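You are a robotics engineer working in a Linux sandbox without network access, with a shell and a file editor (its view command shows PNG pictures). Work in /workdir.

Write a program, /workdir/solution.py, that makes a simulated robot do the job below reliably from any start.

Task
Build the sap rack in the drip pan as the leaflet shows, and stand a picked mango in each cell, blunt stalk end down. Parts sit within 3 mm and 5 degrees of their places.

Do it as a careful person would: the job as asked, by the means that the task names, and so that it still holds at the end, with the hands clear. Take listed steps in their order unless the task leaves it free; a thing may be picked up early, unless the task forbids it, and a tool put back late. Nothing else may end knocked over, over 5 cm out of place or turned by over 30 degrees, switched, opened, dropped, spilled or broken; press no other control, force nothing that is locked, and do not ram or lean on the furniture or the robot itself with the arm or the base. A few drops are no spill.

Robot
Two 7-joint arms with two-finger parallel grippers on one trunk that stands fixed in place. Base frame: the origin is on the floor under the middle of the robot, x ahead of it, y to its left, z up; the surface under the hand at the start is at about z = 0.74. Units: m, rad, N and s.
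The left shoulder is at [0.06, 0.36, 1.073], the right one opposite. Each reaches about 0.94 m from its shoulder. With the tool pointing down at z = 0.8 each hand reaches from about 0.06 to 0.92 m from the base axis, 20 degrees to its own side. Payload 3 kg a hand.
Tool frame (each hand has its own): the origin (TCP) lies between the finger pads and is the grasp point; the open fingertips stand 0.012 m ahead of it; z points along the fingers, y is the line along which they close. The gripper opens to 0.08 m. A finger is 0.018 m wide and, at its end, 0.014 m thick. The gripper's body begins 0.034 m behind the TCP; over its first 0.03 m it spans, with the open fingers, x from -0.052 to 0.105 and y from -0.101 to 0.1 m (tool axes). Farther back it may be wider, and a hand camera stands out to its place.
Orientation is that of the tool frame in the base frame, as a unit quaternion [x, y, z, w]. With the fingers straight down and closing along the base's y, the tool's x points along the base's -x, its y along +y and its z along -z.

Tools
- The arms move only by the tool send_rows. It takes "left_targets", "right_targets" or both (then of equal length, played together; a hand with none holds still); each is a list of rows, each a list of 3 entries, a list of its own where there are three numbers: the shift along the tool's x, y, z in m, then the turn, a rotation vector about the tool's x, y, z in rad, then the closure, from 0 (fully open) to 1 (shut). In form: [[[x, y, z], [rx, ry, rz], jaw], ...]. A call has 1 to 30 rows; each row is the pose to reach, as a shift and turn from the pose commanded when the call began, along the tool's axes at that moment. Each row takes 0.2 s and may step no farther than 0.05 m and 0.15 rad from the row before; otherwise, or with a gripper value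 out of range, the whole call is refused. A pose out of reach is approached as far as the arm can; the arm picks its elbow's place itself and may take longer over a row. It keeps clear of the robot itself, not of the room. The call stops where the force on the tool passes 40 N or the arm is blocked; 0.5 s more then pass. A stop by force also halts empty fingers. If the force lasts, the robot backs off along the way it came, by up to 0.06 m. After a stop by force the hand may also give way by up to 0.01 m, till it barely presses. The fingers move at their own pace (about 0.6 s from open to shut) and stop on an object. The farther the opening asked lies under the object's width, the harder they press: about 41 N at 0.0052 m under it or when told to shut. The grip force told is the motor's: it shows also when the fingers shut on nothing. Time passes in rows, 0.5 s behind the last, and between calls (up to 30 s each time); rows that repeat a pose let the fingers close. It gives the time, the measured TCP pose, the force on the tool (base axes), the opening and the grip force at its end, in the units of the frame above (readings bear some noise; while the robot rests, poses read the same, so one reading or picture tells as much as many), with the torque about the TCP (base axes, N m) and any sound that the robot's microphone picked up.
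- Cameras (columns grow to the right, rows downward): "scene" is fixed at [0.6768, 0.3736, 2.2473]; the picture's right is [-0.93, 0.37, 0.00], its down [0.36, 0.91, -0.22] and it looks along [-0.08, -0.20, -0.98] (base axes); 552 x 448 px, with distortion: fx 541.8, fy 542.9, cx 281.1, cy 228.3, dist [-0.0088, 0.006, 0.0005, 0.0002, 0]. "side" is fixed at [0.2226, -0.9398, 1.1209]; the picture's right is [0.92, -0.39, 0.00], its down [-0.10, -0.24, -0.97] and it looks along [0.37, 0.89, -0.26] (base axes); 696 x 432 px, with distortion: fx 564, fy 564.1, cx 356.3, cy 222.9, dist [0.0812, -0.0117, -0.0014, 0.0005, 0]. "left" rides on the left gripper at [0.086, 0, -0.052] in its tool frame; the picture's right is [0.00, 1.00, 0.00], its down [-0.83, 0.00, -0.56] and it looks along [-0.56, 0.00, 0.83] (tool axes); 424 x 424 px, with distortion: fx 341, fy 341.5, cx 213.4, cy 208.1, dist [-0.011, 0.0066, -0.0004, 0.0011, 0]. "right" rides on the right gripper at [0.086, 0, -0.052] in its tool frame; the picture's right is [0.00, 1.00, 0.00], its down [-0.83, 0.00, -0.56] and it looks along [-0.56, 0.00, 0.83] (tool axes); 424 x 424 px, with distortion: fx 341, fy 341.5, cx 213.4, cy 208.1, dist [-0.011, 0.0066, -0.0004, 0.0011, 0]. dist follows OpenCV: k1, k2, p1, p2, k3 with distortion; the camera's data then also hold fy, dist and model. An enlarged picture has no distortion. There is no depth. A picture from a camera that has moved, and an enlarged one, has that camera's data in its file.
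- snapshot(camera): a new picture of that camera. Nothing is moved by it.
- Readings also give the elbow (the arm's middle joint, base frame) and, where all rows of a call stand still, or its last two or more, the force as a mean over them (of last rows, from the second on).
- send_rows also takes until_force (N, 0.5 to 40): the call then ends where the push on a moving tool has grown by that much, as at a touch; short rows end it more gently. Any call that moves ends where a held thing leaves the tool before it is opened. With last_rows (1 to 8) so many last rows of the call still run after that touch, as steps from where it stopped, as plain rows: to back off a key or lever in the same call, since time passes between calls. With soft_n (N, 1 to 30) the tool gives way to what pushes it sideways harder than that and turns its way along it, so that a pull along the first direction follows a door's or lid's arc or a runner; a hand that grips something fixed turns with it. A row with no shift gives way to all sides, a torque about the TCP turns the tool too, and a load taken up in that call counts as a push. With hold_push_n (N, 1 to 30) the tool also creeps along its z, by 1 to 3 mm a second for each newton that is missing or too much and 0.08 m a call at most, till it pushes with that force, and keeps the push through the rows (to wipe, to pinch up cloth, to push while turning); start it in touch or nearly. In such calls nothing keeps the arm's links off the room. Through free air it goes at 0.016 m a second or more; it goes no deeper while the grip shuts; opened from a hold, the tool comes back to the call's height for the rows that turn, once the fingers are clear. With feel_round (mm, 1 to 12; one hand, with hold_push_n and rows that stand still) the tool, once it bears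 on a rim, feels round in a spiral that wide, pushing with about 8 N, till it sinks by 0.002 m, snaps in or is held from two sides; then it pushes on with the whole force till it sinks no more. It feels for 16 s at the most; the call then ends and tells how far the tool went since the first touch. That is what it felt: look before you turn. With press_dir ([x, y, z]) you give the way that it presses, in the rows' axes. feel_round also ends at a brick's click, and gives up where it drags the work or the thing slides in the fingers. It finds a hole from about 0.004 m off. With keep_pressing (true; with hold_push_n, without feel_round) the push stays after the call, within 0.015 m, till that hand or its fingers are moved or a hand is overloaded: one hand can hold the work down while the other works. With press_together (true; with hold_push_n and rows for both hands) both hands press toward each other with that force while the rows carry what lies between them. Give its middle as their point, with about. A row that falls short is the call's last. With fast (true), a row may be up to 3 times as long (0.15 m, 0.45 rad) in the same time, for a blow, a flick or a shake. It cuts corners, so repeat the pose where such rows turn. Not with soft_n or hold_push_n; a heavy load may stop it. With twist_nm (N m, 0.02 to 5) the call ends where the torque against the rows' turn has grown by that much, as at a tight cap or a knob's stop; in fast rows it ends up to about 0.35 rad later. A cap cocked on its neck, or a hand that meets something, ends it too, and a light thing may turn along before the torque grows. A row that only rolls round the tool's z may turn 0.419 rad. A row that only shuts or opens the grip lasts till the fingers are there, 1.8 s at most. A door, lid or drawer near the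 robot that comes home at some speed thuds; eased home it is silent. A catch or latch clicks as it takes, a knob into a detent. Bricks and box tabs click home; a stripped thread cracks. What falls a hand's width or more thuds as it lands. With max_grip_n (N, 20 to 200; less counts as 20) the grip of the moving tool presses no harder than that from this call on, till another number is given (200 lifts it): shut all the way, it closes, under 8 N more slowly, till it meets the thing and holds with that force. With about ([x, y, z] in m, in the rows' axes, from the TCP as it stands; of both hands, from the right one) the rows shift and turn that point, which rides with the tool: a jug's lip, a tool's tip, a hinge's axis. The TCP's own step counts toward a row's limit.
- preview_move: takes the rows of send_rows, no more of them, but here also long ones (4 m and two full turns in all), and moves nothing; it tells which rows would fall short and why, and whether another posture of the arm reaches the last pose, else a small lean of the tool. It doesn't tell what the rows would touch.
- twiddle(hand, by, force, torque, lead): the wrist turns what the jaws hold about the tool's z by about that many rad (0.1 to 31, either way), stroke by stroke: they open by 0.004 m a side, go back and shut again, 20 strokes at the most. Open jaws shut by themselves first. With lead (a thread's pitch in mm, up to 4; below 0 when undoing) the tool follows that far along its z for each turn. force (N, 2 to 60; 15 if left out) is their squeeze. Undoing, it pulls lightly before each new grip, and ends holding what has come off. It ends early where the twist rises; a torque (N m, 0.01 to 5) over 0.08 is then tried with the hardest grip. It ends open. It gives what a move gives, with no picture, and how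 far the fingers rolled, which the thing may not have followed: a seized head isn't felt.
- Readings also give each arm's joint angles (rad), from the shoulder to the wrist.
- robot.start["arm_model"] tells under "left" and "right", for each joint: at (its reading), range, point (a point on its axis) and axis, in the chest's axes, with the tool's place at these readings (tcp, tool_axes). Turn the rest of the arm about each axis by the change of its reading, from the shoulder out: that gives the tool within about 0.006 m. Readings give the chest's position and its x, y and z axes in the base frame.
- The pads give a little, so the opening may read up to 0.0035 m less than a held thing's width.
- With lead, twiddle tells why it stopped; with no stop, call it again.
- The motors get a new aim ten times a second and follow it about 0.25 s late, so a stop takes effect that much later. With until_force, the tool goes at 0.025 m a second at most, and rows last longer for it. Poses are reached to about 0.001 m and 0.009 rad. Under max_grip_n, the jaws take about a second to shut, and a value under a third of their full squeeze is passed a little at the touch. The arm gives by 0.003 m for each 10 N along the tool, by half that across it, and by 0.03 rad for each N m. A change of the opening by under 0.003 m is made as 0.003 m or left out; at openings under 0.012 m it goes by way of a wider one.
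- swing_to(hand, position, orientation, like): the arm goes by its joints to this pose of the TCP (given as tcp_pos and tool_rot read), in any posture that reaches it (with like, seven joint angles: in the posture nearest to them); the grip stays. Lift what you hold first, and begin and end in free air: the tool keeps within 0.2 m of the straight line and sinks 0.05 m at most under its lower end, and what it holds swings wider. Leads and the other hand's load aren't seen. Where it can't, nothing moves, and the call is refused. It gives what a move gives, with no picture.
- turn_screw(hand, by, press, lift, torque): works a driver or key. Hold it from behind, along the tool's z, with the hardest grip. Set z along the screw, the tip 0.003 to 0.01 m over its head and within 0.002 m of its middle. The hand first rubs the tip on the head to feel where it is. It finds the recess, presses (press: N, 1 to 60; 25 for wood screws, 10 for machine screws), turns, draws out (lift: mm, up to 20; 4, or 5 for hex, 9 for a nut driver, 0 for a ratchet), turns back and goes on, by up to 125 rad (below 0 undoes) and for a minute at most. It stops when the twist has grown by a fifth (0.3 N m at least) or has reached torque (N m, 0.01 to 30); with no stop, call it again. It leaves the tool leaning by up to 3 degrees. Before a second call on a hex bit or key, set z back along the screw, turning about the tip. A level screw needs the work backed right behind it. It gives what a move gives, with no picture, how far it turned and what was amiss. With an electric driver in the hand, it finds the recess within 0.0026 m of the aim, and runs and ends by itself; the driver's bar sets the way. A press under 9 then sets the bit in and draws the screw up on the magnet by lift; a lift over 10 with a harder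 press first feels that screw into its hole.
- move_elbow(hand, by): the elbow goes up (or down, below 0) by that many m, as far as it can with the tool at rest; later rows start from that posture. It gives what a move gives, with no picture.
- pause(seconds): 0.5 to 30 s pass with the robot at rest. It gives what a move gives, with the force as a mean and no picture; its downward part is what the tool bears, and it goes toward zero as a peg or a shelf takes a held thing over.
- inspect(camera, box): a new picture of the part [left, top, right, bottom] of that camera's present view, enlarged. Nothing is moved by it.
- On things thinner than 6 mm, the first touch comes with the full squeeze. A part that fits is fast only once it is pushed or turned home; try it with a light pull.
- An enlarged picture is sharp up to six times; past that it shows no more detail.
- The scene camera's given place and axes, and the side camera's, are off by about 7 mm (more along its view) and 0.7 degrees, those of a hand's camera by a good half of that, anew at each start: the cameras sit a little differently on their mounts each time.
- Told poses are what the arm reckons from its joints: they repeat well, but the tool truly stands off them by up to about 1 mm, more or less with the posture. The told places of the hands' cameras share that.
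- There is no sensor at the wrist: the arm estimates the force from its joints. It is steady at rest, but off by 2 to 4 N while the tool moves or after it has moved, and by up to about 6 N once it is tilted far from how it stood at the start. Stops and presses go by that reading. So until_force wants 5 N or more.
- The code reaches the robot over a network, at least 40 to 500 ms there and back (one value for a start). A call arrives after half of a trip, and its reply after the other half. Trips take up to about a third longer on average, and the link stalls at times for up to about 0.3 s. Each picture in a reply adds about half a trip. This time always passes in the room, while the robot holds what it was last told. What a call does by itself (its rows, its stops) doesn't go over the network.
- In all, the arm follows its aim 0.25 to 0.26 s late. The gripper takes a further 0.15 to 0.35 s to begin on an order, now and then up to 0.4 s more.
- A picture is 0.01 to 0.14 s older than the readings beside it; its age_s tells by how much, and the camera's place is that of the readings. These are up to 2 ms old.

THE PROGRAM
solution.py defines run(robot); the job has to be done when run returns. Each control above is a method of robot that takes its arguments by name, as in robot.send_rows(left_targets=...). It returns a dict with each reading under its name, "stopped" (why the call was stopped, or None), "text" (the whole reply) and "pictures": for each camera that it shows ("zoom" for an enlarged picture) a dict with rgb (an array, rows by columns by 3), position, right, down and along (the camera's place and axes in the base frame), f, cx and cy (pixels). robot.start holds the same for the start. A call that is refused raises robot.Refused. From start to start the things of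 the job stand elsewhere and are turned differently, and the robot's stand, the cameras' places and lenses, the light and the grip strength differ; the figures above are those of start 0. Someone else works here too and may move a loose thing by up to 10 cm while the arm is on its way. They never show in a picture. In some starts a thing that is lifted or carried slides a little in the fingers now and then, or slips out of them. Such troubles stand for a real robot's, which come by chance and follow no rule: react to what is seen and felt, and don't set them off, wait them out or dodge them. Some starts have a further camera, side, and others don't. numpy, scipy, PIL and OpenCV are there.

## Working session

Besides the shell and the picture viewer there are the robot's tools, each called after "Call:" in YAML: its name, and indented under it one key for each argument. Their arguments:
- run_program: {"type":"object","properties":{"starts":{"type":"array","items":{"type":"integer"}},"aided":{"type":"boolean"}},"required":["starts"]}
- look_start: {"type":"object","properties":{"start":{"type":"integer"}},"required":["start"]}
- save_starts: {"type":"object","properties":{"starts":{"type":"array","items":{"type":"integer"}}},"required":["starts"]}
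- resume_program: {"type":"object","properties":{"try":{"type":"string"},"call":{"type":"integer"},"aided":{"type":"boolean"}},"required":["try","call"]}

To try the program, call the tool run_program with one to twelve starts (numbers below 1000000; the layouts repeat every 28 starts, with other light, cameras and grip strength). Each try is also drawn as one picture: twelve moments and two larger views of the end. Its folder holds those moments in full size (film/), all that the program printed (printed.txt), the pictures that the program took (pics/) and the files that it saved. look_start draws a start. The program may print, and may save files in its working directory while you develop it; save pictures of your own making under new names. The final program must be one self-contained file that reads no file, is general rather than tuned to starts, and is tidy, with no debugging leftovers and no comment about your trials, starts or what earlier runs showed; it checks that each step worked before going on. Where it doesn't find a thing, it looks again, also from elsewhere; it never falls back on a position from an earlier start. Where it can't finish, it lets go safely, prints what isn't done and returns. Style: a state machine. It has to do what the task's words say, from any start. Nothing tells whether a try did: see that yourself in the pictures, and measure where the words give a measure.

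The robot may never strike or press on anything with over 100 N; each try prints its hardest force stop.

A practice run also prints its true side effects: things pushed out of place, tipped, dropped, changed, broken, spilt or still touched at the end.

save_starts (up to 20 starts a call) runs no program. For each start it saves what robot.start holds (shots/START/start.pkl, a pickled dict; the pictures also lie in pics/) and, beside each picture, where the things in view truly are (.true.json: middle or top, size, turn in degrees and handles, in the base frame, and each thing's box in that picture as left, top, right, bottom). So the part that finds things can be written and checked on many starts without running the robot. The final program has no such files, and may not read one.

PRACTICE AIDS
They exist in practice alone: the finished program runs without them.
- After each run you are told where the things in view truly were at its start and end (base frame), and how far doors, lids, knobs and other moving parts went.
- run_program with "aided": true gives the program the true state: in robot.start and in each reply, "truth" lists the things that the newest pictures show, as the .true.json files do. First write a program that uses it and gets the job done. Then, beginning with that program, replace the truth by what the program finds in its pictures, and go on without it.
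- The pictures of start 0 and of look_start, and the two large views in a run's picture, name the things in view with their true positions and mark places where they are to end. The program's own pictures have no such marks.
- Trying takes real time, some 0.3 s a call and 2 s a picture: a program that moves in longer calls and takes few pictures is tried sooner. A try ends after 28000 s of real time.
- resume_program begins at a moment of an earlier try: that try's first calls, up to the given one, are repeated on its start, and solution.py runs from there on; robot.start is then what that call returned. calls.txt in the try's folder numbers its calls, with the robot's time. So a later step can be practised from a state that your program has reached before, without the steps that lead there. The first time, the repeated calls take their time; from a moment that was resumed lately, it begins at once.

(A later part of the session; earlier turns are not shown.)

Call:
run_program:
  starts: [260,261,262,263,264,265,266,267,268,269,270,271]

```text
start 260: the program ran to its end; ended at 1033 s after 612 calls; force stops 0; side effects: none; picture: runs/074_start260/film.png
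truly, at the start (base frame, m): drip pan middle [0.66, 0.108, 0.753], turned -82.0 degrees; end plate middle [0.542, -0.276, 0.795], turned -32.0 degrees; end plate middle [0.52, -0.311, 0.795], turned -32.0 degrees; cell divider middle [0.609, -0.169, 0.766], turned -32.0 degrees; cell divider middle [0.587, -0.205, 0.766], turned -32.0 degrees; cell divider middle [0.565, -0.24, 0.766], turned -32.0 degrees; bearer rod middle [0.629, 0.499, 0.761], turned -108.0 degrees; side rail middle [0.709, 0.473, 0.766], turned -108.0 degrees; bearer rod middle [0.669, 0.486, 0.761], turned -108.0 degrees; side rail middle [0.749, 0.46, 0.766], turned -108.0 degrees; picked mango middle [0.795, -0.14, 0.763], turned 6.0 degrees; picked mango middle [0.766, -0.218, 0.763], turned 0.0 degrees; picked mango middle [0.854, -0.327, 0.763], turned -32.0 degrees; picked mango middle [0.83, 0.033, 0.763], turned -109.0 degrees; plate stand middle [0.565, -0.24, 0.75], turned -122.0 degrees; rail rest middle [0.689, 0.479, 0.751], turned -108.0 degrees
truly, at the end (base frame, m): drip pan middle [0.66, 0.108, 0.753], turned -82.0 degrees; end plate middle [0.642, 0.245, 0.792], turned 8.0 degrees; end plate middle [0.68, -0.028, 0.792], turned 8.0 degrees; cell divider middle [0.651, 0.177, 0.822], turned 8.0 degrees; cell divider middle [0.67, 0.04, 0.821], turned -172.0 degrees; cell divider middle [0.661, 0.109, 0.821], turned -172.0 degrees; bearer rod middle [0.643, 0.106, 0.784], turned -82.0 degrees; side rail middle [0.695, 0.113, 0.821], turned -82.0 degrees; bearer rod middle [0.678, 0.111, 0.784], turned -82.0 degrees; side rail middle [0.627, 0.104, 0.821], turned -82.0 degrees; picked mango middle [0.68, 0.005, 0.841], turned 162.0 degrees; picked mango middle [0.646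, 0.207, 0.838], turned 80.0 degrees; picked mango middle [0.668, 0.074, 0.839], turned -11.0 degrees; picked mango middle [0.662, 0.144, 0.839], turned -169.0 degrees
The rack is built and the mangoes stand in it.

start 261: the program ran to its end; ended at 831 s after 568 calls; force stops 0; side effects: none; picture: runs/074_start261/film.png
truly, at the start (base frame, m): drip pan middle [0.521, 0.115, 0.753], turned 129.0 degrees; end plate middle [0.576, -0.269, 0.795], turned -1.0 degrees; end plate middle [0.575, -0.311, 0.795], turned -1.0 degrees; cell divider middle [0.578, -0.143, 0.766], turned -1.0 degrees; cell divider middle [0.578, -0.185, 0.766], turned -1.0 degrees; cell divider middle [0.577, -0.227, 0.766], turned -1.0 degrees; bearer rod middle [0.728, 0.347, 0.761], turned -85.0 degrees; side rail middle [0.812, 0.355, 0.766], turned -85.0 degrees; bearer rod middle [0.769, 0.351, 0.761], turned -85.0 degrees; side rail middle [0.854, 0.359, 0.766], turned -85.0 degrees; picked mango middle [0.852, -0.102, 0.763], turned -3.0 degrees; picked mango middle [0.819, -0.206, 0.763], turned -8.0 degrees; picked mango middle [0.829, -0.333, 0.763], turned 17.0 degrees; picked mango middle [0.859, 0.09, 0.763], turned -68.0 degrees; plate stand middle [0.577, -0.227, 0.75], turned -91.0 degrees; rail rest middle [0.791, 0.353, 0.751], turned -85.0 degrees
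truly, at the end (base frame, m): drip pan middle [0.521, 0.115, 0.753], turned 129.0 degrees; end plate middle [0.434, 0.223, 0.792], turned 39.0 degrees; end plate middle [0.607, 0.008, 0.792], turned 39.0 degrees; cell divider middle [0.521, 0.115, 0.821], turned 39.0 degrees; cell divider middle [0.478, 0.169, 0.821], turned 39.0 degrees; cell divider middle [0.564, 0.061, 0.821], turned 39.0 degrees; bearer rod middle [0.535, 0.126, 0.784], turned -51.0 degrees; side rail middle [0.548, 0.137, 0.821], turned -51.0 degrees; bearer rod middle [0.507, 0.105, 0.784], turned -51.0 degrees; side rail middle [0.494, 0.093, 0.821], turned -51.0 degrees; picked mango middle [0.545, 0.088, 0.84], turned 22.0 degrees; picked mango middle [0.5, 0.145, 0.839], turned -34.0 degrees; picked mango middle [0.588, 0.034, 0.841], turned 38.0 degrees; picked mango middle [0.458, 0.196, 0.84], turned 27.0 degrees
The rack is built and the mangoes stand in it.

start 262: the program ran to its end; ended at 1017 s after 592 calls; force stops 0; side effects: none; picture: runs/074_start262/film.png
truly, at the start (base frame, m): drip pan middle [0.51, 0.015, 0.753], turned -38.0 degrees; end plate middle [0.543, -0.372, 0.795], turned 12.0 degrees; end plate middle [0.552, -0.413, 0.795], turned 12.0 degrees; cell divider middle [0.517, -0.248, 0.766], turned 12.0 degrees; cell divider middle [0.525, -0.289, 0.766], turned 12.0 degrees; cell divider middle [0.534, -0.331, 0.766], turned 12.0 degrees; bearer rod middle [0.624, 0.33, 0.761], turned -72.0 degrees; side rail middle [0.704, 0.356, 0.766], turned -72.0 degrees; bearer rod middle [0.664, 0.343, 0.761], turned -72.0 degrees; side rail middle [0.744, 0.369, 0.766], turned -72.0 degrees; picked mango middle [0.714, -0.228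, 0.763], turned 16.0 degrees; picked mango middle [0.717, -0.325, 0.763], turned 1.0 degrees; picked mango middle [0.699, -0.465, 0.763], turned 23.0 degrees; picked mango middle [0.758, -0.02, 0.763], turned -52.0 degrees; plate stand middle [0.534, -0.331, 0.75], turned -78.0 degrees; rail rest middle [0.684, 0.349, 0.751], turned -72.0 degrees
truly, at the end (base frame, m): drip pan middle [0.51, 0.015, 0.753], turned -38.0 degrees; end plate middle [0.402, 0.101, 0.792], turned 52.0 degrees; end plate middle [0.619, -0.07, 0.792], turned 52.0 degrees; cell divider middle [0.511, 0.015, 0.822], turned 52.0 degrees; cell divider middle [0.457, 0.058, 0.822], turned 52.0 degrees; cell divider middle [0.565, -0.028, 0.822], turned 52.0 degrees; bearer rod middle [0.522, 0.029, 0.784], turned -38.0 degrees; side rail middle [0.49, -0.012, 0.821], turned -38.0 degrees; bearer rod middle [0.5, 0.001, 0.784], turned -38.0 degrees; side rail middle [0.532, 0.042, 0.822], turned -38.0 degrees; picked mango middle [0.596, -0.046, 0.841], turned -139.0 degrees; picked mango middle [0.484, 0.04, 0.839], turned -39.0 degrees; picked mango middle [0.435, 0.084, 0.84], turned -137.0 degrees; picked mango middle [0.538, -0.004, 0.84], turned -10.0 degrees
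The rack is built and the mangoes stand in it.

start 263: the program ran to its end; ended at 1128 s after 627 calls; force stops 0; side effects: none; picture: runs/074_start263/film.png
truly, at the start (base frame, m): drip pan middle [0.467, 0.12, 0.753], turned 162.0 degrees; end plate middle [0.479, -0.209, 0.795], turned 4.0 degrees; end plate middle [0.482, -0.251, 0.795], turned 4.0 degrees; cell divider middle [0.471, -0.083, 0.766], turned 4.0 degrees; cell divider middle [0.473, -0.125, 0.766], turned 4.0 degrees; cell divider middle [0.476, -0.167, 0.766], turned 4.0 degrees; bearer rod middle [0.542, 0.478, 0.761], turned -112.0 degrees; side rail middle [0.621, 0.446, 0.766], turned -112.0 degrees; bearer rod middle [0.581, 0.462, 0.761], turned -112.0 degrees; side rail middle [0.659, 0.43, 0.766], turned -112.0 degrees; picked mango middle [0.643, -0.076, 0.763], turned 3.0 degrees; picked mango middle [0.713, -0.182, 0.763], turned 26.0 degrees; picked mango middle [0.584, -0.357, 0.763], turned -13.0 degrees; picked mango middle [0.732, 0.159, 0.763], turned -108.0 degrees; rail rest middle [0.601, 0.454, 0.751], turned -112.0 degrees; plate stand middle [0.476, -0.167, 0.75], turned -86.0 degrees
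truly, at the end (base frame, m): drip pan middle [0.467, 0.12, 0.753], turned 162.0 degrees; end plate middle [0.336, 0.163, 0.792], turned -108.0 degrees; end plate middle [0.598, 0.078, 0.792], turned 72.0 degrees; cell divider middle [0.401, 0.142, 0.822], turned 72.0 degrees; cell divider middle [0.532, 0.099, 0.821], turned 72.0 degrees; cell divider middle [0.467, 0.12, 0.821], turned 72.0 degrees; bearer rod middle [0.472, 0.137, 0.784], turned -18.0 degrees; side rail middle [0.478, 0.153, 0.821], turned -18.0 degrees; bearer rod middle [0.462, 0.103, 0.784], turned -18.0 degrees; side rail middle [0.456, 0.087, 0.821], turned -18.0 degrees; picked mango middle [0.5, 0.111, 0.84], turned 39.0 degrees; picked mango middle [0.435, 0.133, 0.84], turned 29.0 degrees; picked mango middle [0.566, 0.094, 0.841], turned -69.0 degrees; picked mango middle [0.374, 0.152, 0.838], turned 174.0 degrees
grasp: a thing has slipped out of the fingers
The rack is built and the mangoes stand in it.

start 264: the program ran to its end; ended at 936 s after 611 calls; force stops 0; side effects: none; picture: runs/074_start264/film.png
truly, at the start (base frame, m): drip pan middle [0.593, 0.043, 0.753], turned -97.0 degrees; end plate middle [0.548, -0.332, 0.795], turned 31.0 degrees; end plate middle [0.569, -0.369, 0.795], turned 31.0 degrees; cell divider middle [0.484, -0.224, 0.766], turned 31.0 degrees; cell divider middle [0.505, -0.26, 0.766], turned 31.0 degrees; cell divider middle [0.526, -0.296, 0.766], turned 31.0 degrees; bearer rod middle [0.508, 0.451, 0.761], turned -100.0 degrees; side rail middle [0.591, 0.436, 0.766], turned -100.0 degrees; bearer rod middle [0.549, 0.444, 0.761], turned -100.0 degrees; side rail middle [0.632, 0.429, 0.766], turned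 -100.0 degrees; picked mango middle [0.774, -0.174, 0.763], turned -6.0 degrees; picked mango middle [0.79, -0.283, 0.763], turned 2.0 degrees; picked mango middle [0.706, -0.41, 0.763], turned -8.0 degrees; picked mango middle [0.754, -0.047, 0.763], turned -67.0 degrees; rail rest middle [0.57, 0.44, 0.751], turned -100.0 degrees; plate stand middle [0.526, -0.296, 0.75], turned -59.0 degrees
truly, at the end (base frame, m): drip pan middle [0.593, 0.043, 0.753], turned -97.0 degrees; end plate middle [0.612, 0.18, 0.792], turned 173.0 degrees; end plate middle [0.576, -0.094, 0.792], turned -7.0 degrees; cell divider middle [0.603, 0.111, 0.822], turned 173.0 degrees; cell divider middle [0.594, 0.043, 0.821], turned 173.0 degrees; cell divider middle [0.585, -0.025, 0.821], turned -7.0 degrees; bearer rod middle [0.611, 0.04, 0.784], turned -97.0 degrees; side rail middle [0.629, 0.038, 0.821], turned -97.0 degrees; bearer rod middle [0.576, 0.043, 0.784], turned -97.0 degrees; side rail middle [0.56, 0.048, 0.821], turned -97.0 degrees; picked mango middle [0.59, 0.012, 0.838], turned 12.0 degrees; picked mango middle [0.604, 0.083, 0.839], turned -144.0 degrees; picked mango middle [0.585, -0.064, 0.841], turned 114.0 degrees; picked mango middle [0.603, 0.147, 0.841], turned -13.0 degrees
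carry: a thing has slipped out of the fingers
The rack is built and the mangoes stand in it.

start 265: the program ran to its end; ended at 931 s after 605 calls; force stops 0; side effects: none; picture: runs/074_start265/film.png
truly, at the start (base frame, m): drip pan middle [0.493, 0.007, 0.753], turned 164.0 degrees; end plate middle [0.439, -0.285, 0.795], turned 24.0 degrees; end plate middle [0.457, -0.323, 0.795], turned 24.0 degrees; cell divider middle [0.388, -0.17, 0.766], turned 24.0 degrees; cell divider middle [0.405, -0.208, 0.766], turned 24.0 degrees; cell divider middle [0.422, -0.246, 0.766], turned 24.0 degrees; bearer rod middle [0.556, 0.293, 0.761], turned -94.0 degrees; side rail middle [0.641, 0.288, 0.766], turned -94.0 degrees; bearer rod middle [0.598, 0.291, 0.761], turned -94.0 degrees; side rail middle [0.683, 0.285, 0.766], turned -94.0 degrees; picked mango middle [0.611, -0.188, 0.763], turned -13.0 degrees; picked mango middle [0.608, -0.316, 0.763], turned 4.0 degrees; picked mango middle [0.7, -0.423, 0.763], turned 26.0 degrees; picked mango middle [0.733, -0.041, 0.763], turned -94.0 degrees; rail rest middle [0.62, 0.289, 0.751], turned -94.0 degrees; plate stand middle [0.422, -0.246, 0.75], turned -66.0 degrees
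truly, at the end (base frame, m): drip pan middle [0.493, 0.007, 0.753], turned 164.0 degrees; end plate middle [0.36, 0.044, 0.792], turned 74.0 degrees; end plate middle [0.626, -0.032, 0.792], turned 74.0 degrees; cell divider middle [0.559, -0.012, 0.821], turned 75.0 degrees; cell divider middle [0.493, 0.006, 0.821], turned 74.0 degrees; cell divider middle [0.427, 0.025, 0.821], turned 74.0 degrees; bearer rod middle [0.499, 0.023, 0.784], turned -16.0 degrees; side rail middle [0.483, -0.027, 0.821], turned -16.0 degrees; bearer rod middle [0.488, -0.011, 0.784], turned -16.0 degrees; side rail middle [0.502, 0.04, 0.821], turned -16.0 degrees; picked mango middle [0.455, 0.019, 0.839], turned -6.0 degrees; picked mango middle [0.402, 0.037, 0.84], turned -179.0 degrees; picked mango middle [0.524, 0.001, 0.839], turned -23.0 degrees; picked mango middle [0.599, -0.018, 0.84], turned -123.0 degrees
The rack is built and the mangoes stand in it.

start 266: the program ran to its end; ended at 907 s after 597 calls; force stops 0; side effects: none; picture: runs/074_start266/film.png
truly, at the start (base frame, m): drip pan middle [0.405, 0.096, 0.753], turned -140.0 degrees; end plate middle [0.505, -0.257, 0.795], turned 2.0 degrees; end plate middle [0.506, -0.299, 0.795], turned 2.0 degrees; cell divider middle [0.501, -0.131, 0.766], turned 2.0 degrees; cell divider middle [0.502, -0.173, 0.766], turned 2.0 degrees; cell divider middle [0.504, -0.215, 0.766], turned 2.0 degrees; bearer rod middle [0.455, 0.462, 0.761], turned -99.0 degrees; side rail middle [0.538, 0.449, 0.766], turned -99.0 degrees; bearer rod middle [0.496, 0.456, 0.761], turned -99.0 degrees; side rail middle [0.58, 0.442, 0.766], turned -99.0 degrees; picked mango middle [0.767,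 -0.119, 0.763], turned 5.0 degrees; picked mango middle [0.753, -0.211, 0.763], turned 5.0 degrees; picked mango middle [0.784, -0.299, 0.763], turned -2.0 degrees; picked mango middle [0.735, 0.138, 0.763], turned -120.0 degrees; rail rest middle [0.518, 0.452, 0.751], turned -99.0 degrees; plate stand middle [0.504, -0.215, 0.75], turned -88.0 degrees
truly, at the end (base frame, m): drip pan middle [0.405, 0.096, 0.753], turned -140.0 degrees; end plate middle [0.511, 0.185, 0.792], turned 130.0 degrees; end plate middle [0.301, 0.006, 0.792], turned 130.0 degrees; cell divider middle [0.353, 0.051, 0.821], turned 130.0 degrees; cell divider middle [0.458, 0.14, 0.821], turned 131.0 degrees; cell divider middle [0.406, 0.096, 0.821], turned 131.0 degrees; bearer rod middle [0.394, 0.109, 0.784], turned -140.0 degrees; side rail middle [0.383, 0.122, 0.821], turned -140.0 degrees; bearer rod middle [0.418, 0.083, 0.784], turned -140.0 degrees; side rail middle [0.428, 0.07, 0.821], turned -140.0 degrees; picked mango middle [0.383, 0.072, 0.839], turned -157.0 degrees; picked mango middle [0.488, 0.166, 0.838], turned -144.0 degrees; picked mango middle [0.434, 0.117, 0.838], turned -167.0 degrees; picked mango middle [0.33, 0.028, 0.839], turned -180.0 degrees
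The rack is built and the mangoes stand in it.

start 267: the program ran to its end; ended at 1116 s after 603 calls; force stops 0; side effects: none; picture: runs/074_start267/film.png
truly, at the start (base frame, m): drip pan middle [0.57, 0.044, 0.753], turned 156.0 degrees; end plate middle [0.617, -0.297, 0.795], turned 25.0 degrees; end plate middle [0.635, -0.335, 0.795], turned 25.0 degrees; cell divider middle [0.564, -0.183, 0.766], turned 25.0 degrees; cell divider middle [0.582, -0.221, 0.766], turned 25.0 degrees; cell divider middle [0.6, -0.259, 0.766], turned 25.0 degrees; bearer rod middle [0.705, 0.336, 0.761], turned -75.0 degrees; side rail middle [0.787, 0.359, 0.766], turned -75.0 degrees; bearer rod middle [0.746, 0.347, 0.761], turned -75.0 degrees; side rail middle [0.827, 0.37, 0.766], turned -75.0 degrees; picked mango middle [0.8, -0.192, 0.763], turned -29.0 degrees; picked mango middle [0.82, -0.305, 0.763], turned 0.0 degrees; picked mango middle [0.883, -0.413, 0.763], turned 25.0 degrees; picked mango middle [0.831, 0.019, 0.763], turned -80.0 degrees; plate stand middle [0.6, -0.259, 0.75], turned -65.0 degrees; rail rest middle [0.766, 0.353, 0.751], turned -75.0 degrees
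truly, at the end (base frame, m): drip pan middle [0.57, 0.044, 0.753], turned 156.0 degrees; end plate middle [0.444, 0.1, 0.792], turned 66.0 degrees; end plate middle [0.696, -0.011, 0.792], turned 66.0 degrees; cell divider middle [0.571, 0.044, 0.822], turned 66.0 degrees; cell divider middle [0.634, 0.016, 0.822], turned 66.0 degrees; cell divider middle [0.507, 0.072, 0.822], turned 66.0 degrees; bearer rod middle [0.578, 0.06, 0.784], turned -24.0 degrees; side rail middle [0.584, 0.076, 0.822], turned -24.0 degrees; bearer rod middle [0.563, 0.028, 0.784], turned -24.0 degrees; side rail middle [0.556, 0.012, 0.821], turned -24.0 degrees; picked mango middle [0.472, 0.083, 0.842], turned 17.0 degrees; picked mango middle [0.667, 0.008, 0.841], turned -77.0 degrees; picked mango middle [0.534, 0.063, 0.839], turned -13.0 degrees; picked mango middle [0.602, 0.033, 0.839], turned -2.0 degrees
The rack is built and the mangoes stand in it.

start 268: the program ran to its end; ended at 1075 s after 587 calls; force stops 0; side effects: none; picture: runs/074_start268/film.png
truly, at the start (base frame, m): drip pan middle [0.545, 0.026, 0.753], turned -81.0 degrees; end plate middle [0.558, -0.349, 0.795], turned -7.0 degrees; end plate middle [0.553, -0.391, 0.795], turned -7.0 degrees; cell divider middle [0.574, -0.224, 0.766], turned -7.0 degrees; cell divider middle [0.569, -0.266, 0.766], turned -7.0 degrees; cell divider middle [0.563, -0.307, 0.766], turned -7.0 degrees; bearer rod middle [0.641, 0.365, 0.761], turned -97.0 degrees; side rail middle [0.725, 0.355, 0.766], turned -97.0 degrees; bearer rod middle [0.683, 0.36, 0.761], turned -97.0 degrees; side rail middle [0.767, 0.351, 0.766], turned -97.0 degrees; picked mango middle [0.731, -0.149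, 0.763], turned -15.0 degrees; picked mango middle [0.724, -0.274, 0.763], turned -8.0 degrees; picked mango middle [0.806, -0.386, 0.763], turned -31.0 degrees; picked mango middle [0.727, -0.004, 0.763], turned -92.0 degrees; plate stand middle [0.563, -0.307, 0.75], turned -97.0 degrees; rail rest middle [0.704, 0.358, 0.751], turned -97.0 degrees
truly, at the end (base frame, m): drip pan middle [0.545, 0.026, 0.753], turned -81.0 degrees; end plate middle [0.522, 0.162, 0.792], turned 9.0 degrees; end plate middle [0.567, -0.11, 0.792], turned 10.0 degrees; cell divider middle [0.544, 0.026, 0.822], turned 10.0 degrees; cell divider middle [0.533, 0.094, 0.822], turned 9.0 degrees; cell divider middle [0.556, -0.042, 0.822], turned 9.0 degrees; bearer rod middle [0.527, 0.022, 0.784], turned -81.0 degrees; side rail middle [0.578, 0.032, 0.822], turned -81.0 degrees; bearer rod middle [0.562, 0.028, 0.784], turned -81.0 degrees; side rail middle [0.51, 0.021, 0.821], turned -81.0 degrees; picked mango middle [0.566, -0.074, 0.841], turned -145.0 degrees; picked mango middle [0.541, 0.064, 0.839], turned -67.0 degrees; picked mango middle [0.551, -0.001, 0.839], turned -68.0 degrees; picked mango middle [0.534, 0.128, 0.839], turned -165.0 degrees
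The rack is built and the mangoes stand in it.

start 269: the program ran to its end; ended at 890 s after 574 calls; force stops 0; side effects: none; picture: runs/074_start269/film.png
truly, at the start (base frame, m): drip pan middle [0.539, 0.119, 0.753], turned -167.0 degrees; end plate middle [0.485, -0.179, 0.795], turned 20.0 degrees; end plate middle [0.499, -0.219, 0.795], turned 20.0 degrees; cell divider middle [0.442, -0.061, 0.766], turned 20.0 degrees; cell divider middle [0.456, -0.1, 0.766], turned 20.0 degrees; cell divider middle [0.471, -0.14, 0.766], turned 20.0 degrees; bearer rod middle [0.61, 0.48, 0.761], turned -110.0 degrees; side rail middle [0.689, 0.451, 0.766], turned -110.0 degrees; bearer rod middle [0.649, 0.466, 0.761], turned -110.0 degrees; side rail middle [0.729, 0.436, 0.766], turned -110.0 degrees; picked mango middle [0.643, -0.125, 0.763], turned 2.0 degrees; picked mango middle [0.818, -0.127, 0.763], turned 0.0 degrees; picked mango middle [0.7, -0.276, 0.763], turned 31.0 degrees; picked mango middle [0.774, -0.005, 0.763], turned -93.0 degrees; plate stand middle [0.471, -0.14, 0.75], turned -70.0 degrees; rail rest middle [0.669, 0.458, 0.751], turned -110.0 degrees
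truly, at the end (base frame, m): drip pan middle [0.539, 0.119, 0.753], turned -167.0 degrees; end plate middle [0.674, 0.149, 0.792], turned 103.0 degrees; end plate middle [0.405, 0.088, 0.792], turned 103.0 degrees; cell divider middle [0.54, 0.119, 0.822], turned 103.0 degrees; cell divider middle [0.607, 0.134, 0.822], turned 103.0 degrees; cell divider middle [0.472, 0.104, 0.822], turned 103.0 degrees; bearer rod middle [0.544, 0.102, 0.784], turned 13.0 degrees; side rail middle [0.532, 0.153, 0.821], turned 13.0 degrees; bearer rod middle [0.536, 0.136, 0.784], turned 13.0 degrees; side rail middle [0.547, 0.085, 0.822], turned -167.0 degrees; picked mango middle [0.508, 0.111, 0.838], turned -174.0 degrees; picked mango middle [0.438, 0.091, 0.841], turned 96.0 degrees; picked mango middle [0.578, 0.127, 0.838], turned -154.0 degrees; picked mango middle [0.636, 0.142, 0.838], turned -3.0 degrees
The rack is built and the mangoes stand in it.

start 270: the program ran to its end; ended at 1054 s after 561 calls; force stops 0; side effects: none; picture: runs/074_start270/film.png
truly, at the start (base frame, m): drip pan middle [0.552, 0.065, 0.753], turned -47.0 degrees; end plate middle [0.461, -0.318, 0.795], turned -17.0 degrees; end plate middle [0.449, -0.358, 0.795], turned -17.0 degrees; cell divider middle [0.498, -0.197, 0.766], turned -17.0 degrees; cell divider middle [0.485, -0.238, 0.766], turned -17.0 degrees; cell divider middle [0.473, -0.278, 0.766], turned -17.0 degrees; bearer rod middle [0.501, 0.406, 0.761], turned -76.0 degrees; side rail middle [0.583, 0.426, 0.766], turned -76.0 degrees; bearer rod middle [0.542, 0.416, 0.761], turned -76.0 degrees; side rail middle [0.624, 0.436, 0.766], turned -76.0 degrees; picked mango middle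 [0.705, -0.177, 0.763], turned 3.0 degrees; picked mango middle [0.661, -0.27, 0.763], turned -14.0 degrees; picked mango middle [0.828, -0.341, 0.763], turned 31.0 degrees; picked mango middle [0.764, 0.119, 0.763], turned -83.0 degrees; plate stand middle [0.473, -0.278, 0.75], turned -107.0 degrees; rail rest middle [0.562, 0.421, 0.751], turned -76.0 degrees
truly, at the end (base frame, m): drip pan middle [0.552, 0.065, 0.753], turned -47.0 degrees; end plate middle [0.457, 0.165, 0.792], turned 43.0 degrees; end plate middle [0.647, -0.035, 0.792], turned 43.0 degrees; cell divider middle [0.552, 0.065, 0.821], turned 44.0 degrees; cell divider middle [0.6, 0.015, 0.821], turned 44.0 degrees; cell divider middle [0.504, 0.115, 0.821], turned 43.0 degrees; bearer rod middle [0.565, 0.077, 0.784], turned -47.0 degrees; side rail middle [0.577, 0.089, 0.821], turned -46.0 degrees; bearer rod middle [0.54, 0.052, 0.784], turned -47.0 degrees; side rail middle [0.527, 0.041, 0.821], turned -46.0 degrees; picked mango middle [0.53, 0.091, 0.84], turned -1.0 degrees; picked mango middle [0.478, 0.146, 0.839], turned -34.0 degrees; picked mango middle [0.624, -0.01, 0.84], turned 47.0 degrees; picked mango middle [0.58, 0.042, 0.839], turned -124.0 degrees
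The rack is built and the mangoes stand in it.

start 271: the program ran to its end; ended at 968 s after 628 calls; force stops 0; side effects: none; picture: runs/074_start271/film.png
truly, at the start (base frame, m): drip pan middle [0.609, 0.08, 0.753], turned -100.0 degrees; end plate middle [0.639, -0.294, 0.795], turned -2.0 degrees; end plate middle [0.637, -0.336, 0.795], turned -2.0 degrees; cell divider middle [0.644, -0.168, 0.766], turned -2.0 degrees; cell divider middle [0.642, -0.21, 0.766], turned -2.0 degrees; cell divider middle [0.64, -0.252, 0.766], turned -2.0 degrees; bearer rod middle [0.694, 0.425, 0.761], turned -99.0 degrees; side rail middle [0.777, 0.412, 0.766], turned -99.0 degrees; bearer rod middle [0.735, 0.419, 0.761], turned -99.0 degrees; side rail middle [0.819, 0.406, 0.766], turned -99.0 degrees; picked mango middle [0.788, -0.101, 0.763], turned -20.0 degrees; picked mango middle [0.814, -0.193, 0.763], turned 0.0 degrees; picked mango middle [0.933, -0.298, 0.763], turned 34.0 degrees; picked mango middle [0.758, 0.144, 0.763], turned -89.0 degrees; plate stand middle [0.64, -0.252, 0.75], turned -92.0 degrees; rail rest middle [0.757, 0.415, 0.751], turned -99.0 degrees
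truly, at the end (base frame, m): drip pan middle [0.609, 0.08, 0.753], turned -100.0 degrees; end plate middle [0.632, 0.216, 0.792], turned 170.0 degrees; end plate middle [0.585, -0.056, 0.792], turned -10.0 degrees; cell divider middle [0.621, 0.149, 0.822], turned 170.0 degrees; cell divider middle [0.609, 0.081, 0.822], turned 170.0 degrees; cell divider middle [0.598, 0.013, 0.822], turned 170.0 degrees; bearer rod middle [0.626, 0.078, 0.784], turned -100.0 degrees; side rail middle [0.643, 0.075, 0.821], turned -100.0 degrees; bearer rod middle [0.591, 0.082, 0.784], turned -100.0 degrees; side rail middle [0.575, 0.086, 0.822], turned -100.0 degrees; picked mango middle [0.596, -0.026, 0.841], turned 156.0 degrees; picked mango middle [0.604, 0.046, 0.84], turned -23.0 degrees; picked mango middle [0.617, 0.114, 0.84], turned -29.0 degrees; picked mango middle [0.622, 0.185, 0.841], turned 12.0 degrees
The rack is built and the mangoes stand in it.
```

```bash
cd /workdir && cat dev/chk.py && python3 dev/chk.py <<'E'
260|660 108 -82|642 245 792 8|680 -28 792 8|651 177 822 8|670 40 821 -172|661 109 821 -172|643 106 784 -82|695 113 821 -82|678 111 784 -82|627 104 821 -82
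261|521 115 129|434 223 792 39|607 8 792 39|521 115 821 39|478 169 821 39|564 61 821 39|535 126 784 -51|548 137 821 -51|507 105 784 -51|494 93 821 -51
262|510 15 -38|402 101 792 52|619 -70 792 52|511 15 822 52|457 58 822 52|565 -28 822 52|522 29 784 -38|490 -12 821 -38|500 1 784 -38|532 42 822 -38
263|467 120 162|336 163 792 -108|598 78 792 72|401 142 822 72|532 99 821 72|467 120 821 72|472 137 784 -18|478 153 821 -18|462 103 784 -18|456 87 821 -18
264|593 43 -97|612 180 792 173|576 -94 792 -7|603 111 822 173|594 43 821 173|585 -25 821 -7|611 40 784 -97|629 38 821 -97|576 43 784 -97|560 48 821 -97
265|493 7 164|360 44 792 74|626 -32 792 74|559 -12 821 75|493 6 821 74|427 25 821 74|499 23 784 -16|483 -27 821 -16|488 -11 784 -16|502 40 821 -16
266|405 96 -140|511 185 792 130|301 6 792 130|353 51 821 130|458 140 821 131|406 96 821 131|394 109 784 -140|383 122 821 -140|418 83 784 -140|428 70 821 -140
267|570 44 156|444 100 792 66|696 -11 792 66|571 44 822 66|634 16 822 66|507 72 822 66|578 60 784 -24|584 76 822 -24|563 28 784 -24|556 12 821 -24
268|545 26 -81|522 162 792 9|567 -110 792 10|544 26 822 10|533 94 822 9|556 -42 822 9|527 22 784 -81|578 32 822 -81|562 28 784 -81|510 21 821 -81
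269|539 119 -167|674 149 792 103|405 88 792 103|540 119 822 103|607 134 822 103|472 104 822 103|544 102 784 13|532 153 821 13|536 136 784 13|547 85 822 -167
270|552 65 -47|457 165 792 43|647 -35 792 43|552 65 821 44|600 15 821 44|504 115 821 43|565 77 784 -47|577 89 821 -46|540 52 784 -47|527 41 821 -46
271|609 80 -100|632 216 792 170|585 -56 792 -10|621 149 822 170|609 81 822 170|598 13 822 170|626 78 784 -100|643 75 821 -100|591 82 784 -100|575 86 822 -100
E
```

```text
# parts against their places, from the true end places as the run's reply gives them (mm, degrees)
import sys, numpy as np
for line in sys.stdin:
    if not line.strip(): continue
    name, pan, *parts = [p.split() for p in line.split('|')]
    px, py, yaw = map(float, pan); c, s = np.cos(np.radians(yaw)), np.sin(np.radians(yaw))
    P = np.array([list(map(float, p)) for p in parts]); loc = (P[:, :2] - (px, py)) @ np.array([[c, -s], [s, c]])
    seats = [(x, 0, 792, 90) for x in (-138, 138)] + [(x, 0, 821.5, 90) for x in (-69, 0, 69)] + [(0, y, 784, 0) for y in (-17, 17)] + [(0, y, 821.5, 0) for y in (-34.5, 34.5)]
    used, worst, ang = set(), 0, 0
    for l, p in zip(loc, P):
        d = [np.linalg.norm(np.r_[l, p[2]] - q[:3]) + 1000 * (abs((p[3] - yaw - q[3] + 90) % 180 - 90) > 20) for q in seats]; i = int(np.argmin(d)); used.add(i)
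        worst = max(worst, d[i]); ang = max(ang, abs((p[3] - yaw - seats[i][3] + 90) % 180 - 90))
    print(name[0], 'seats filled', len(used), f'worst {worst:.1f} mm {ang:.0f} deg')
260 seats filled 9 worst 1.5 mm 0 deg
261 seats filled 9 worst 1.1 mm 0 deg
262 seats filled 9 worst 1.6 mm 0 deg
263 seats filled 9 worst 0.9 mm 0 deg
264 seats filled 9 worst 2.2 mm 0 deg
265 seats filled 9 worst 1.7 mm 1 deg
266 seats filled 9 worst 2.1 mm 1 deg
267 seats filled 9 worst 1.2 mm 0 deg
268 seats filled 9 worst 1.8 mm 1 deg
269 seats filled 9 worst 1.3 mm 0 deg
270 seats filled 9 worst 1.5 mm 1 deg
271 seats filled 9 worst 1.6 mm 0 deg
```

```bash
cd /workdir && cat dev/lean.py; ls runs/074_start260 runs/074_start260/film; cat dev/mont.py; timeout 560 python3 dev/lean.py $(for s in $(seq 260 271); do echo 074_start$s; done)
```

```text
# offline: lean of the mangoes in the last two hand pictures of a run:  python3 dev/lean.py 049_start167 ...
import sys; sys.path.insert(0,'/workdir/dev')
from lib import *
import json,glob
from types import SimpleNamespace as NS
from PIL import Image
from rep import overlay
np.set_printoptions(precision=1,suppress=True,linewidth=200)
for run in sys.argv[1:]:
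    allf=sorted(glob.glob(f'runs/{run}/pics/*_zoom.png'),key=lambda f:int(f.split('/')[-1].split('_')[0]))
    def make(files,opening):
        arm=NS(mount=Arm.MOUNT,cast=np.zeros(2),opening=opening,other=NS(pose=shift(0,0,5),opening=0.08),MOUNT=Arm.MOUNT)
        pics=[]
        for f in files:
            p=json.load(open(f[:-3]+'json')); p['rgb']=np.array(Image.open(f).convert('RGB')); pics.append(p)
        arm.cast=colour_cast(pics); views=[]
        for p in pics:
            cam=pose(Rotation.from_matrix(np.array([p['right'],p['down'],p['along']]).T).as_matrix(),np.array(p['position']))
            arm.pose=cam@inverse(Arm.MOUNT); views.append(View(p,arm))
        return arm,views
    first=make(allf[:4],0.05)[1]+make(allf[4:8],0.05)[1]
    arm,views=make(allf[-2:],0.08)
    find_mount(views); mount=arm.mount
    pan=Body(PAN,np.eye(4)); pan.riders=[Body(k,f,pan) for k in FLAT_PARTS for f in k.seats]
    res=[]
    for x,y,yaw in TableMap(first).find(*FOOTPRINTS[PAN],2,np.arange(0,180,3)*DEG,apart=0.02):
        pan.frame=level(x,y,TABLE,yaw); arm.mount=mount
        search(pan,nearby(pan,24*MM,6*DEG,3*MM),views,[])
        fit({pan:ON_TABLE},views,[],ROUGH,calibrate=True)
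        res.append((fit({pan:ON_TABLE},views,[],ROUGH,calibrate=True)[pan],pan.frame,arm.mount))
    s,pan.frame,arm.mount=max(res,key=lambda r:r[0])
    scene=[pan]+pan.riders; ms=[]
    for f in MANGO.seats:
        m=Body(MANGO,f,pan); ms.append(m)
    scene+=ms; out=[]
    for i,m in enumerate(ms):
        rs=[]
        for a in range(0,360,45):
            m.frame=spun(MANGO.seats[i],a*DEG)
            rs.append((trace(m,ANYHOW,leaning(m),views,scene),m.frame))
        sh,m.frame=max(rs,key=lambda r:r[0])
        out.append(f'{np.degrees(np.arccos(-m.frame[2,0])):.0f}deg({sh:.2f})')
    print(run,f'pan {s:.2f}',*out,flush=True)
    cv2.imwrite(f'/tmp/lean_{run}.png',np.hstack([overlay(v,ms,scene,scale=2) for v in views]))
runs/074_start260:
calls.txt
film
film.png
pics
printed.txt
solution.py

runs/074_start260/film:
00_0s.png
01_58s.png
02_85s.png
03_138s.png
04_198s.png
05_245s.png
06_341s.png
07_427s.png
08_588s.png
09_809s.png
10_906s.png
11_1033s.png
import sys,cv2,numpy as np
def mont(files,out,cols,scale=1.0):
    ims=[cv2.imread(f) if isinstance(f,str) else f for f in files]
    ims=[cv2.resize(i,None,fx=scale,fy=scale,interpolation=cv2.INTER_AREA if scale<1 else cv2.INTER_CUBIC) for i in ims]
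    h=max(i.shape[0] for i in ims);w=max(i.shape[1] for i in ims)
    rows=(len(ims)+cols-1)//cols
    M=np.zeros((rows*h,cols*w,3),np.uint8)
    for k,i in enumerate(ims):
        M[k//cols*h:k//cols*h+i.shape[0],k%cols*w:k%cols*w+i.shape[1]]=i
    cv2.imwrite(out,M)
if __name__=='__main__':
    mont(sys.argv[4:],sys.argv[1],int(sys.argv[2]),float(sys.argv[3]))
074_start260 pan 0.58 5deg(0.85) 4deg(0.75) 2deg(0.67) 4deg(0.66)
074_start261 pan 0.63 3deg(0.88) 3deg(0.76) 4deg(0.65) 3deg(0.72)
074_start262 pan 0.64 6deg(0.93) 3deg(0.77) 4deg(0.62) 6deg(0.77)
074_start263 pan 0.63 8deg(0.84) 2deg(0.67) 4deg(0.68) 6deg(0.83)
074_start264 pan 0.61 6deg(0.78) 3deg(0.86) 27deg(0.68) 5deg(0.76)
074_start265 pan 0.65 4deg(0.79) 7deg(0.73) 8deg(0.64) 8deg(0.67)
074_start266 pan 0.61 3deg(0.84) 5deg(0.77) 3deg(0.61) 4deg(0.63)
074_start267 pan 0.64 10deg(0.89) 2deg(0.78) 8deg(0.63) 5deg(0.68)
074_start268 pan 0.62 7deg(0.85) 8deg(0.82) 5deg(0.66) 4deg(0.74)
074_start269 pan 0.68 5deg(0.66) 2deg(0.62) 5deg(0.72) 5deg(0.74)
074_start270 pan 0.59 4deg(0.91) 2deg(0.78) 3deg(0.57) 9deg(0.65)
074_start271 pan 0.64 4deg(0.84) 3deg(0.77) 0deg(0.75) 6deg(0.81)
```

```bash
cd /workdir && cp /tmp/lean_074_start264.png pics/l264.png; cat runs/074_start264/printed.txt; tail -75 runs/074_start264/calls.txt | awk '{printf "%s:%s ", $1,$4}'; ls runs/074_start264/pics | grep png | tail -24 | tr '\n' ' '
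```

```text
carry: a thing has slipped out of the fingers
The rack is built and the mangoes stand in it.
537:swing_to 538:swing_to 539:swing_to 540:swing_to 541:swing_to 542:send_rows 543:send_rows 544:swing_to 545:inspect 546:inspect 547:send_rows 548:inspect 549:inspect 550:send_rows 551:send_rows 552:send_rows 553:send_rows 554:send_rows 555:send_rows 556:send_rows 557:inspect 558:inspect 559:swing_to 560:swing_to 561:inspect 562:send_rows 563:swing_to 564:send_rows 565:inspect 566:send_rows 567:inspect 568:send_rows 569:send_rows 570:send_rows 571:send_rows 572:send_rows 573:send_rows 574:send_rows 575:send_rows 576:send_rows 577:send_rows 578:swing_to 579:swing_to 580:swing_to 581:swing_to 582:send_rows 583:send_rows 584:swing_to 585:inspect 586:inspect 587:send_rows 588:inspect 589:inspect 590:send_rows 591:send_rows 592:send_rows 593:send_rows 594:send_rows 595:send_rows 596:send_rows 597:inspect 598:inspect 599:swing_to 600:swing_to 601:swing_to 602:inspect 603:swing_to 604:send_rows 605:swing_to 606:swing_to 607:inspect 608:swing_to 609:swing_to 610:inspect 611:swing_to 553_zoom.png 556_zoom.png 562_zoom.png 564_zoom.png 582_zoom.png 583_zoom.png 593_zoom.png 594_zoom.png 596_zoom.png 597_zoom.png 605_zoom.png 606_zoom.png 609_zoom.png 614_zoom.png 616_zoom.png 634_zoom.png 635_zoom.png 637_zoom.png 638_zoom.png 647_zoom.png 648_zoom.png 652_zoom.png 657_zoom.png 660_zoom.png 
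```

View /workdir/pics/l264.png

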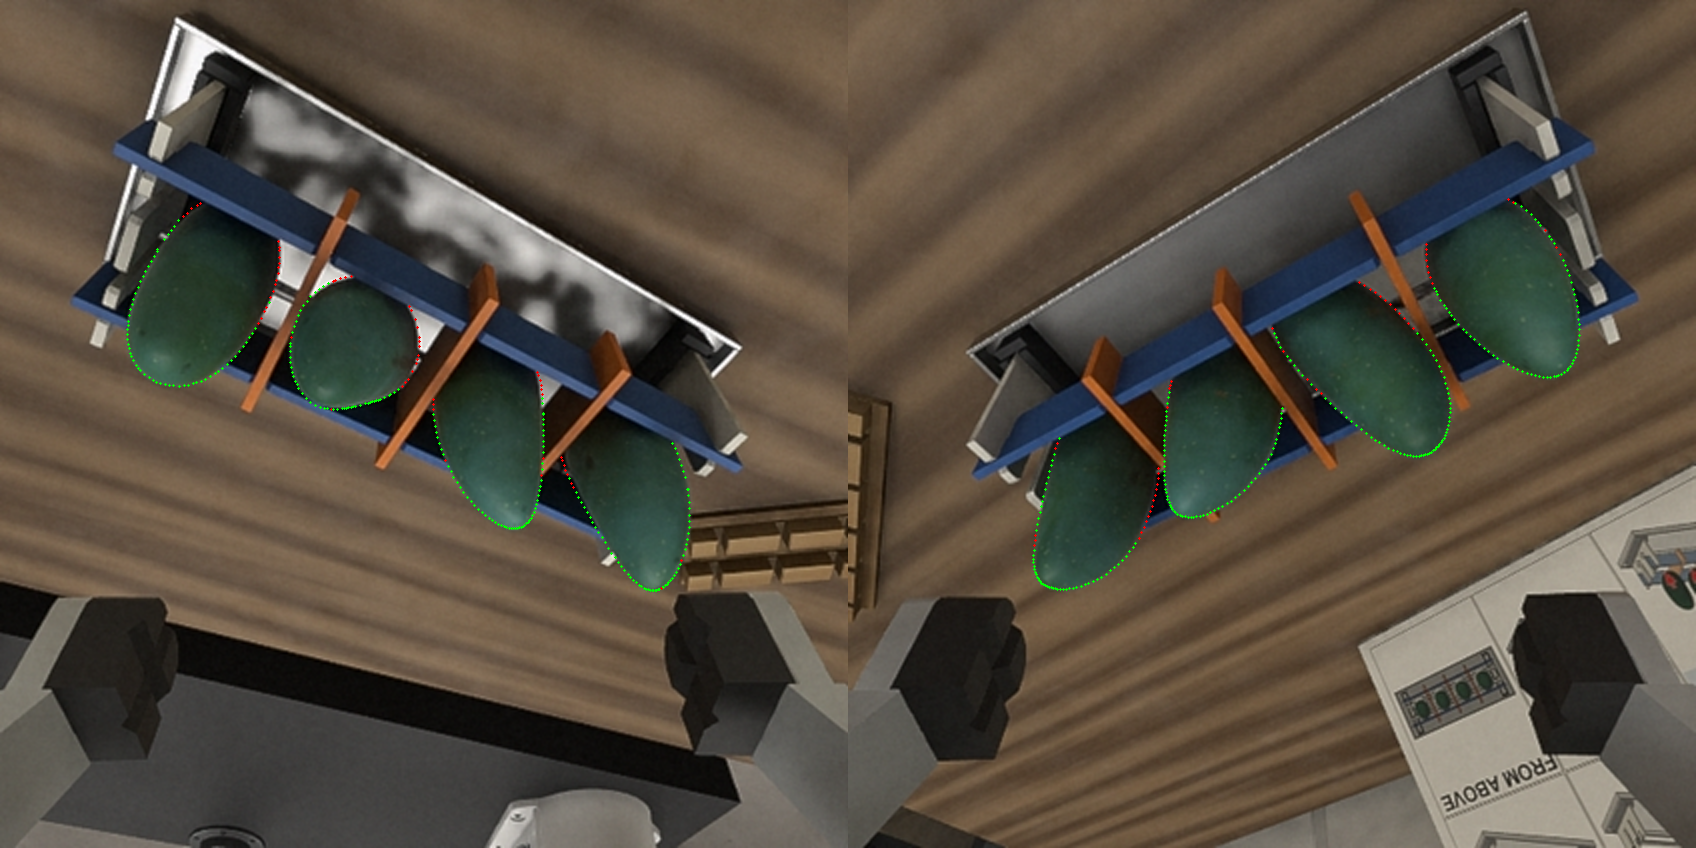

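View /workdir/runs/074_start264/film.png

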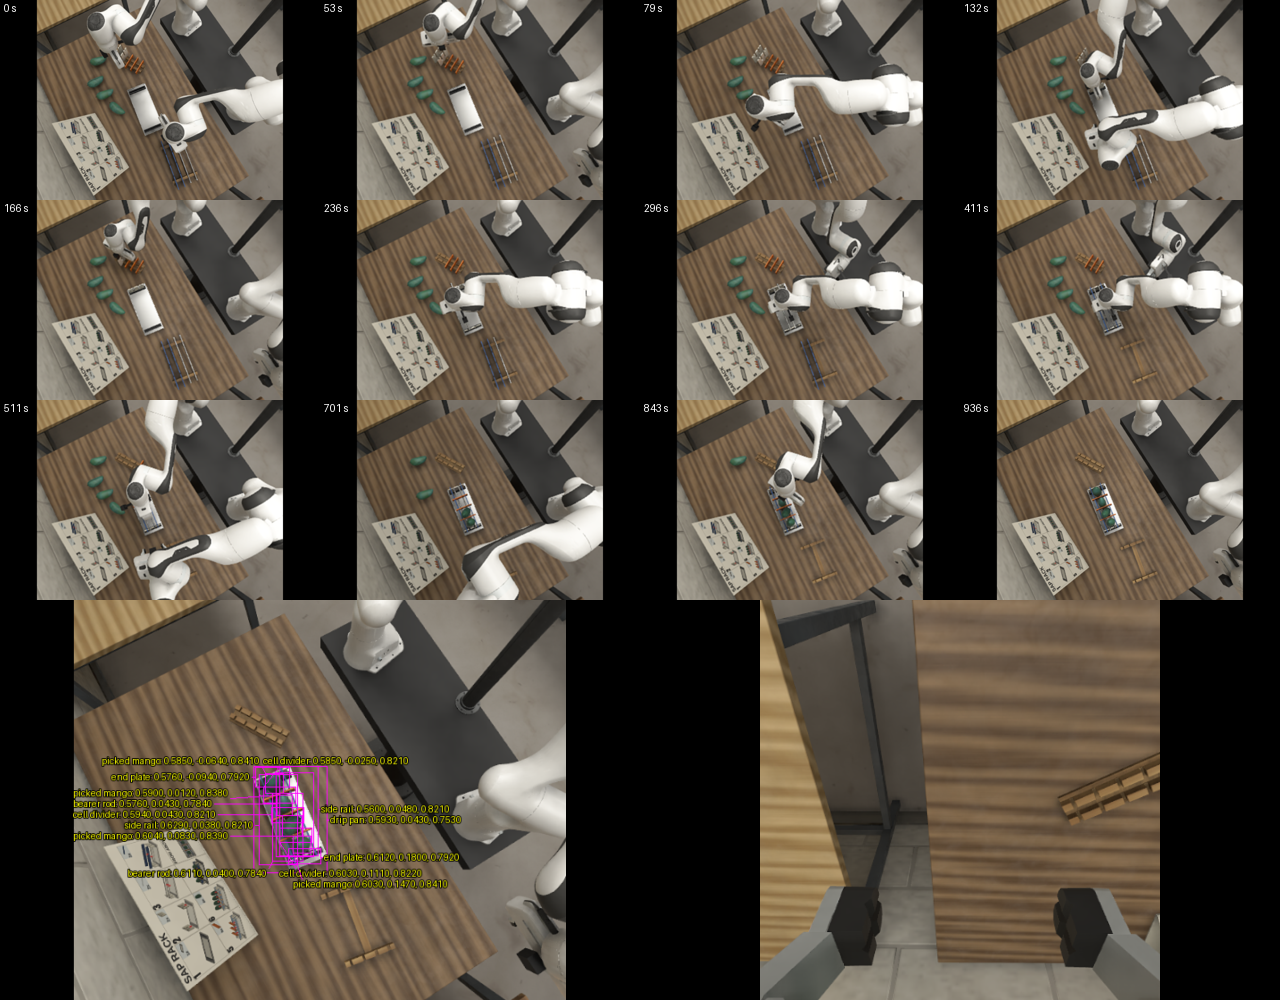

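```bash
cd /workdir; sed -n '/def review/,/def confirm/p' src/f_job.py
```

```text
    def review(self, body, views):
        """Measure a thing in the rack, and give the share. Only a clear sight changes what is thought of it."""
        before, scene = body.frame, self.room.bodies
        if body.kind is MANGO:
            share = self.find_in_cell(body, views)
        elif body.kind is ROD:
            share = trace(body, IN_SLOTS, slid(body, body.pose, 0, 35 * MM, 13 * DEG), views, scene)
        else:
            share = trace(body, IN_RACK, slid(body, body.pose, 15 * MM, 20 * MM, 9 * DEG), views, scene)
        if share <= SURE:
            body.frame = before
        elif body.seat is None or body.kind not in FLAT_PARTS or self.has_moved(body, before, views):
            body.seat = seat_of(body)
        if body.seat is not None and body.kind is not MANGO:
            body.frame = body.kind.seats[body.seat]
        return share

    def has_moved(self, body, before, views):
        """Whether a part's new frame fits clearly better than its old one. Seen edge on, it fits anywhere."""
        others = [other for other in self.room.bodies if other is not body]
        old, new = (fit({probe: IN_PLACE}, views, others, FINE)[probe]
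                    for probe in (Body(body.kind, frame, body.base) for frame in (before, body.frame)))
        return new > old + 0.08

    def confirm(self, body, freedom, views):
```

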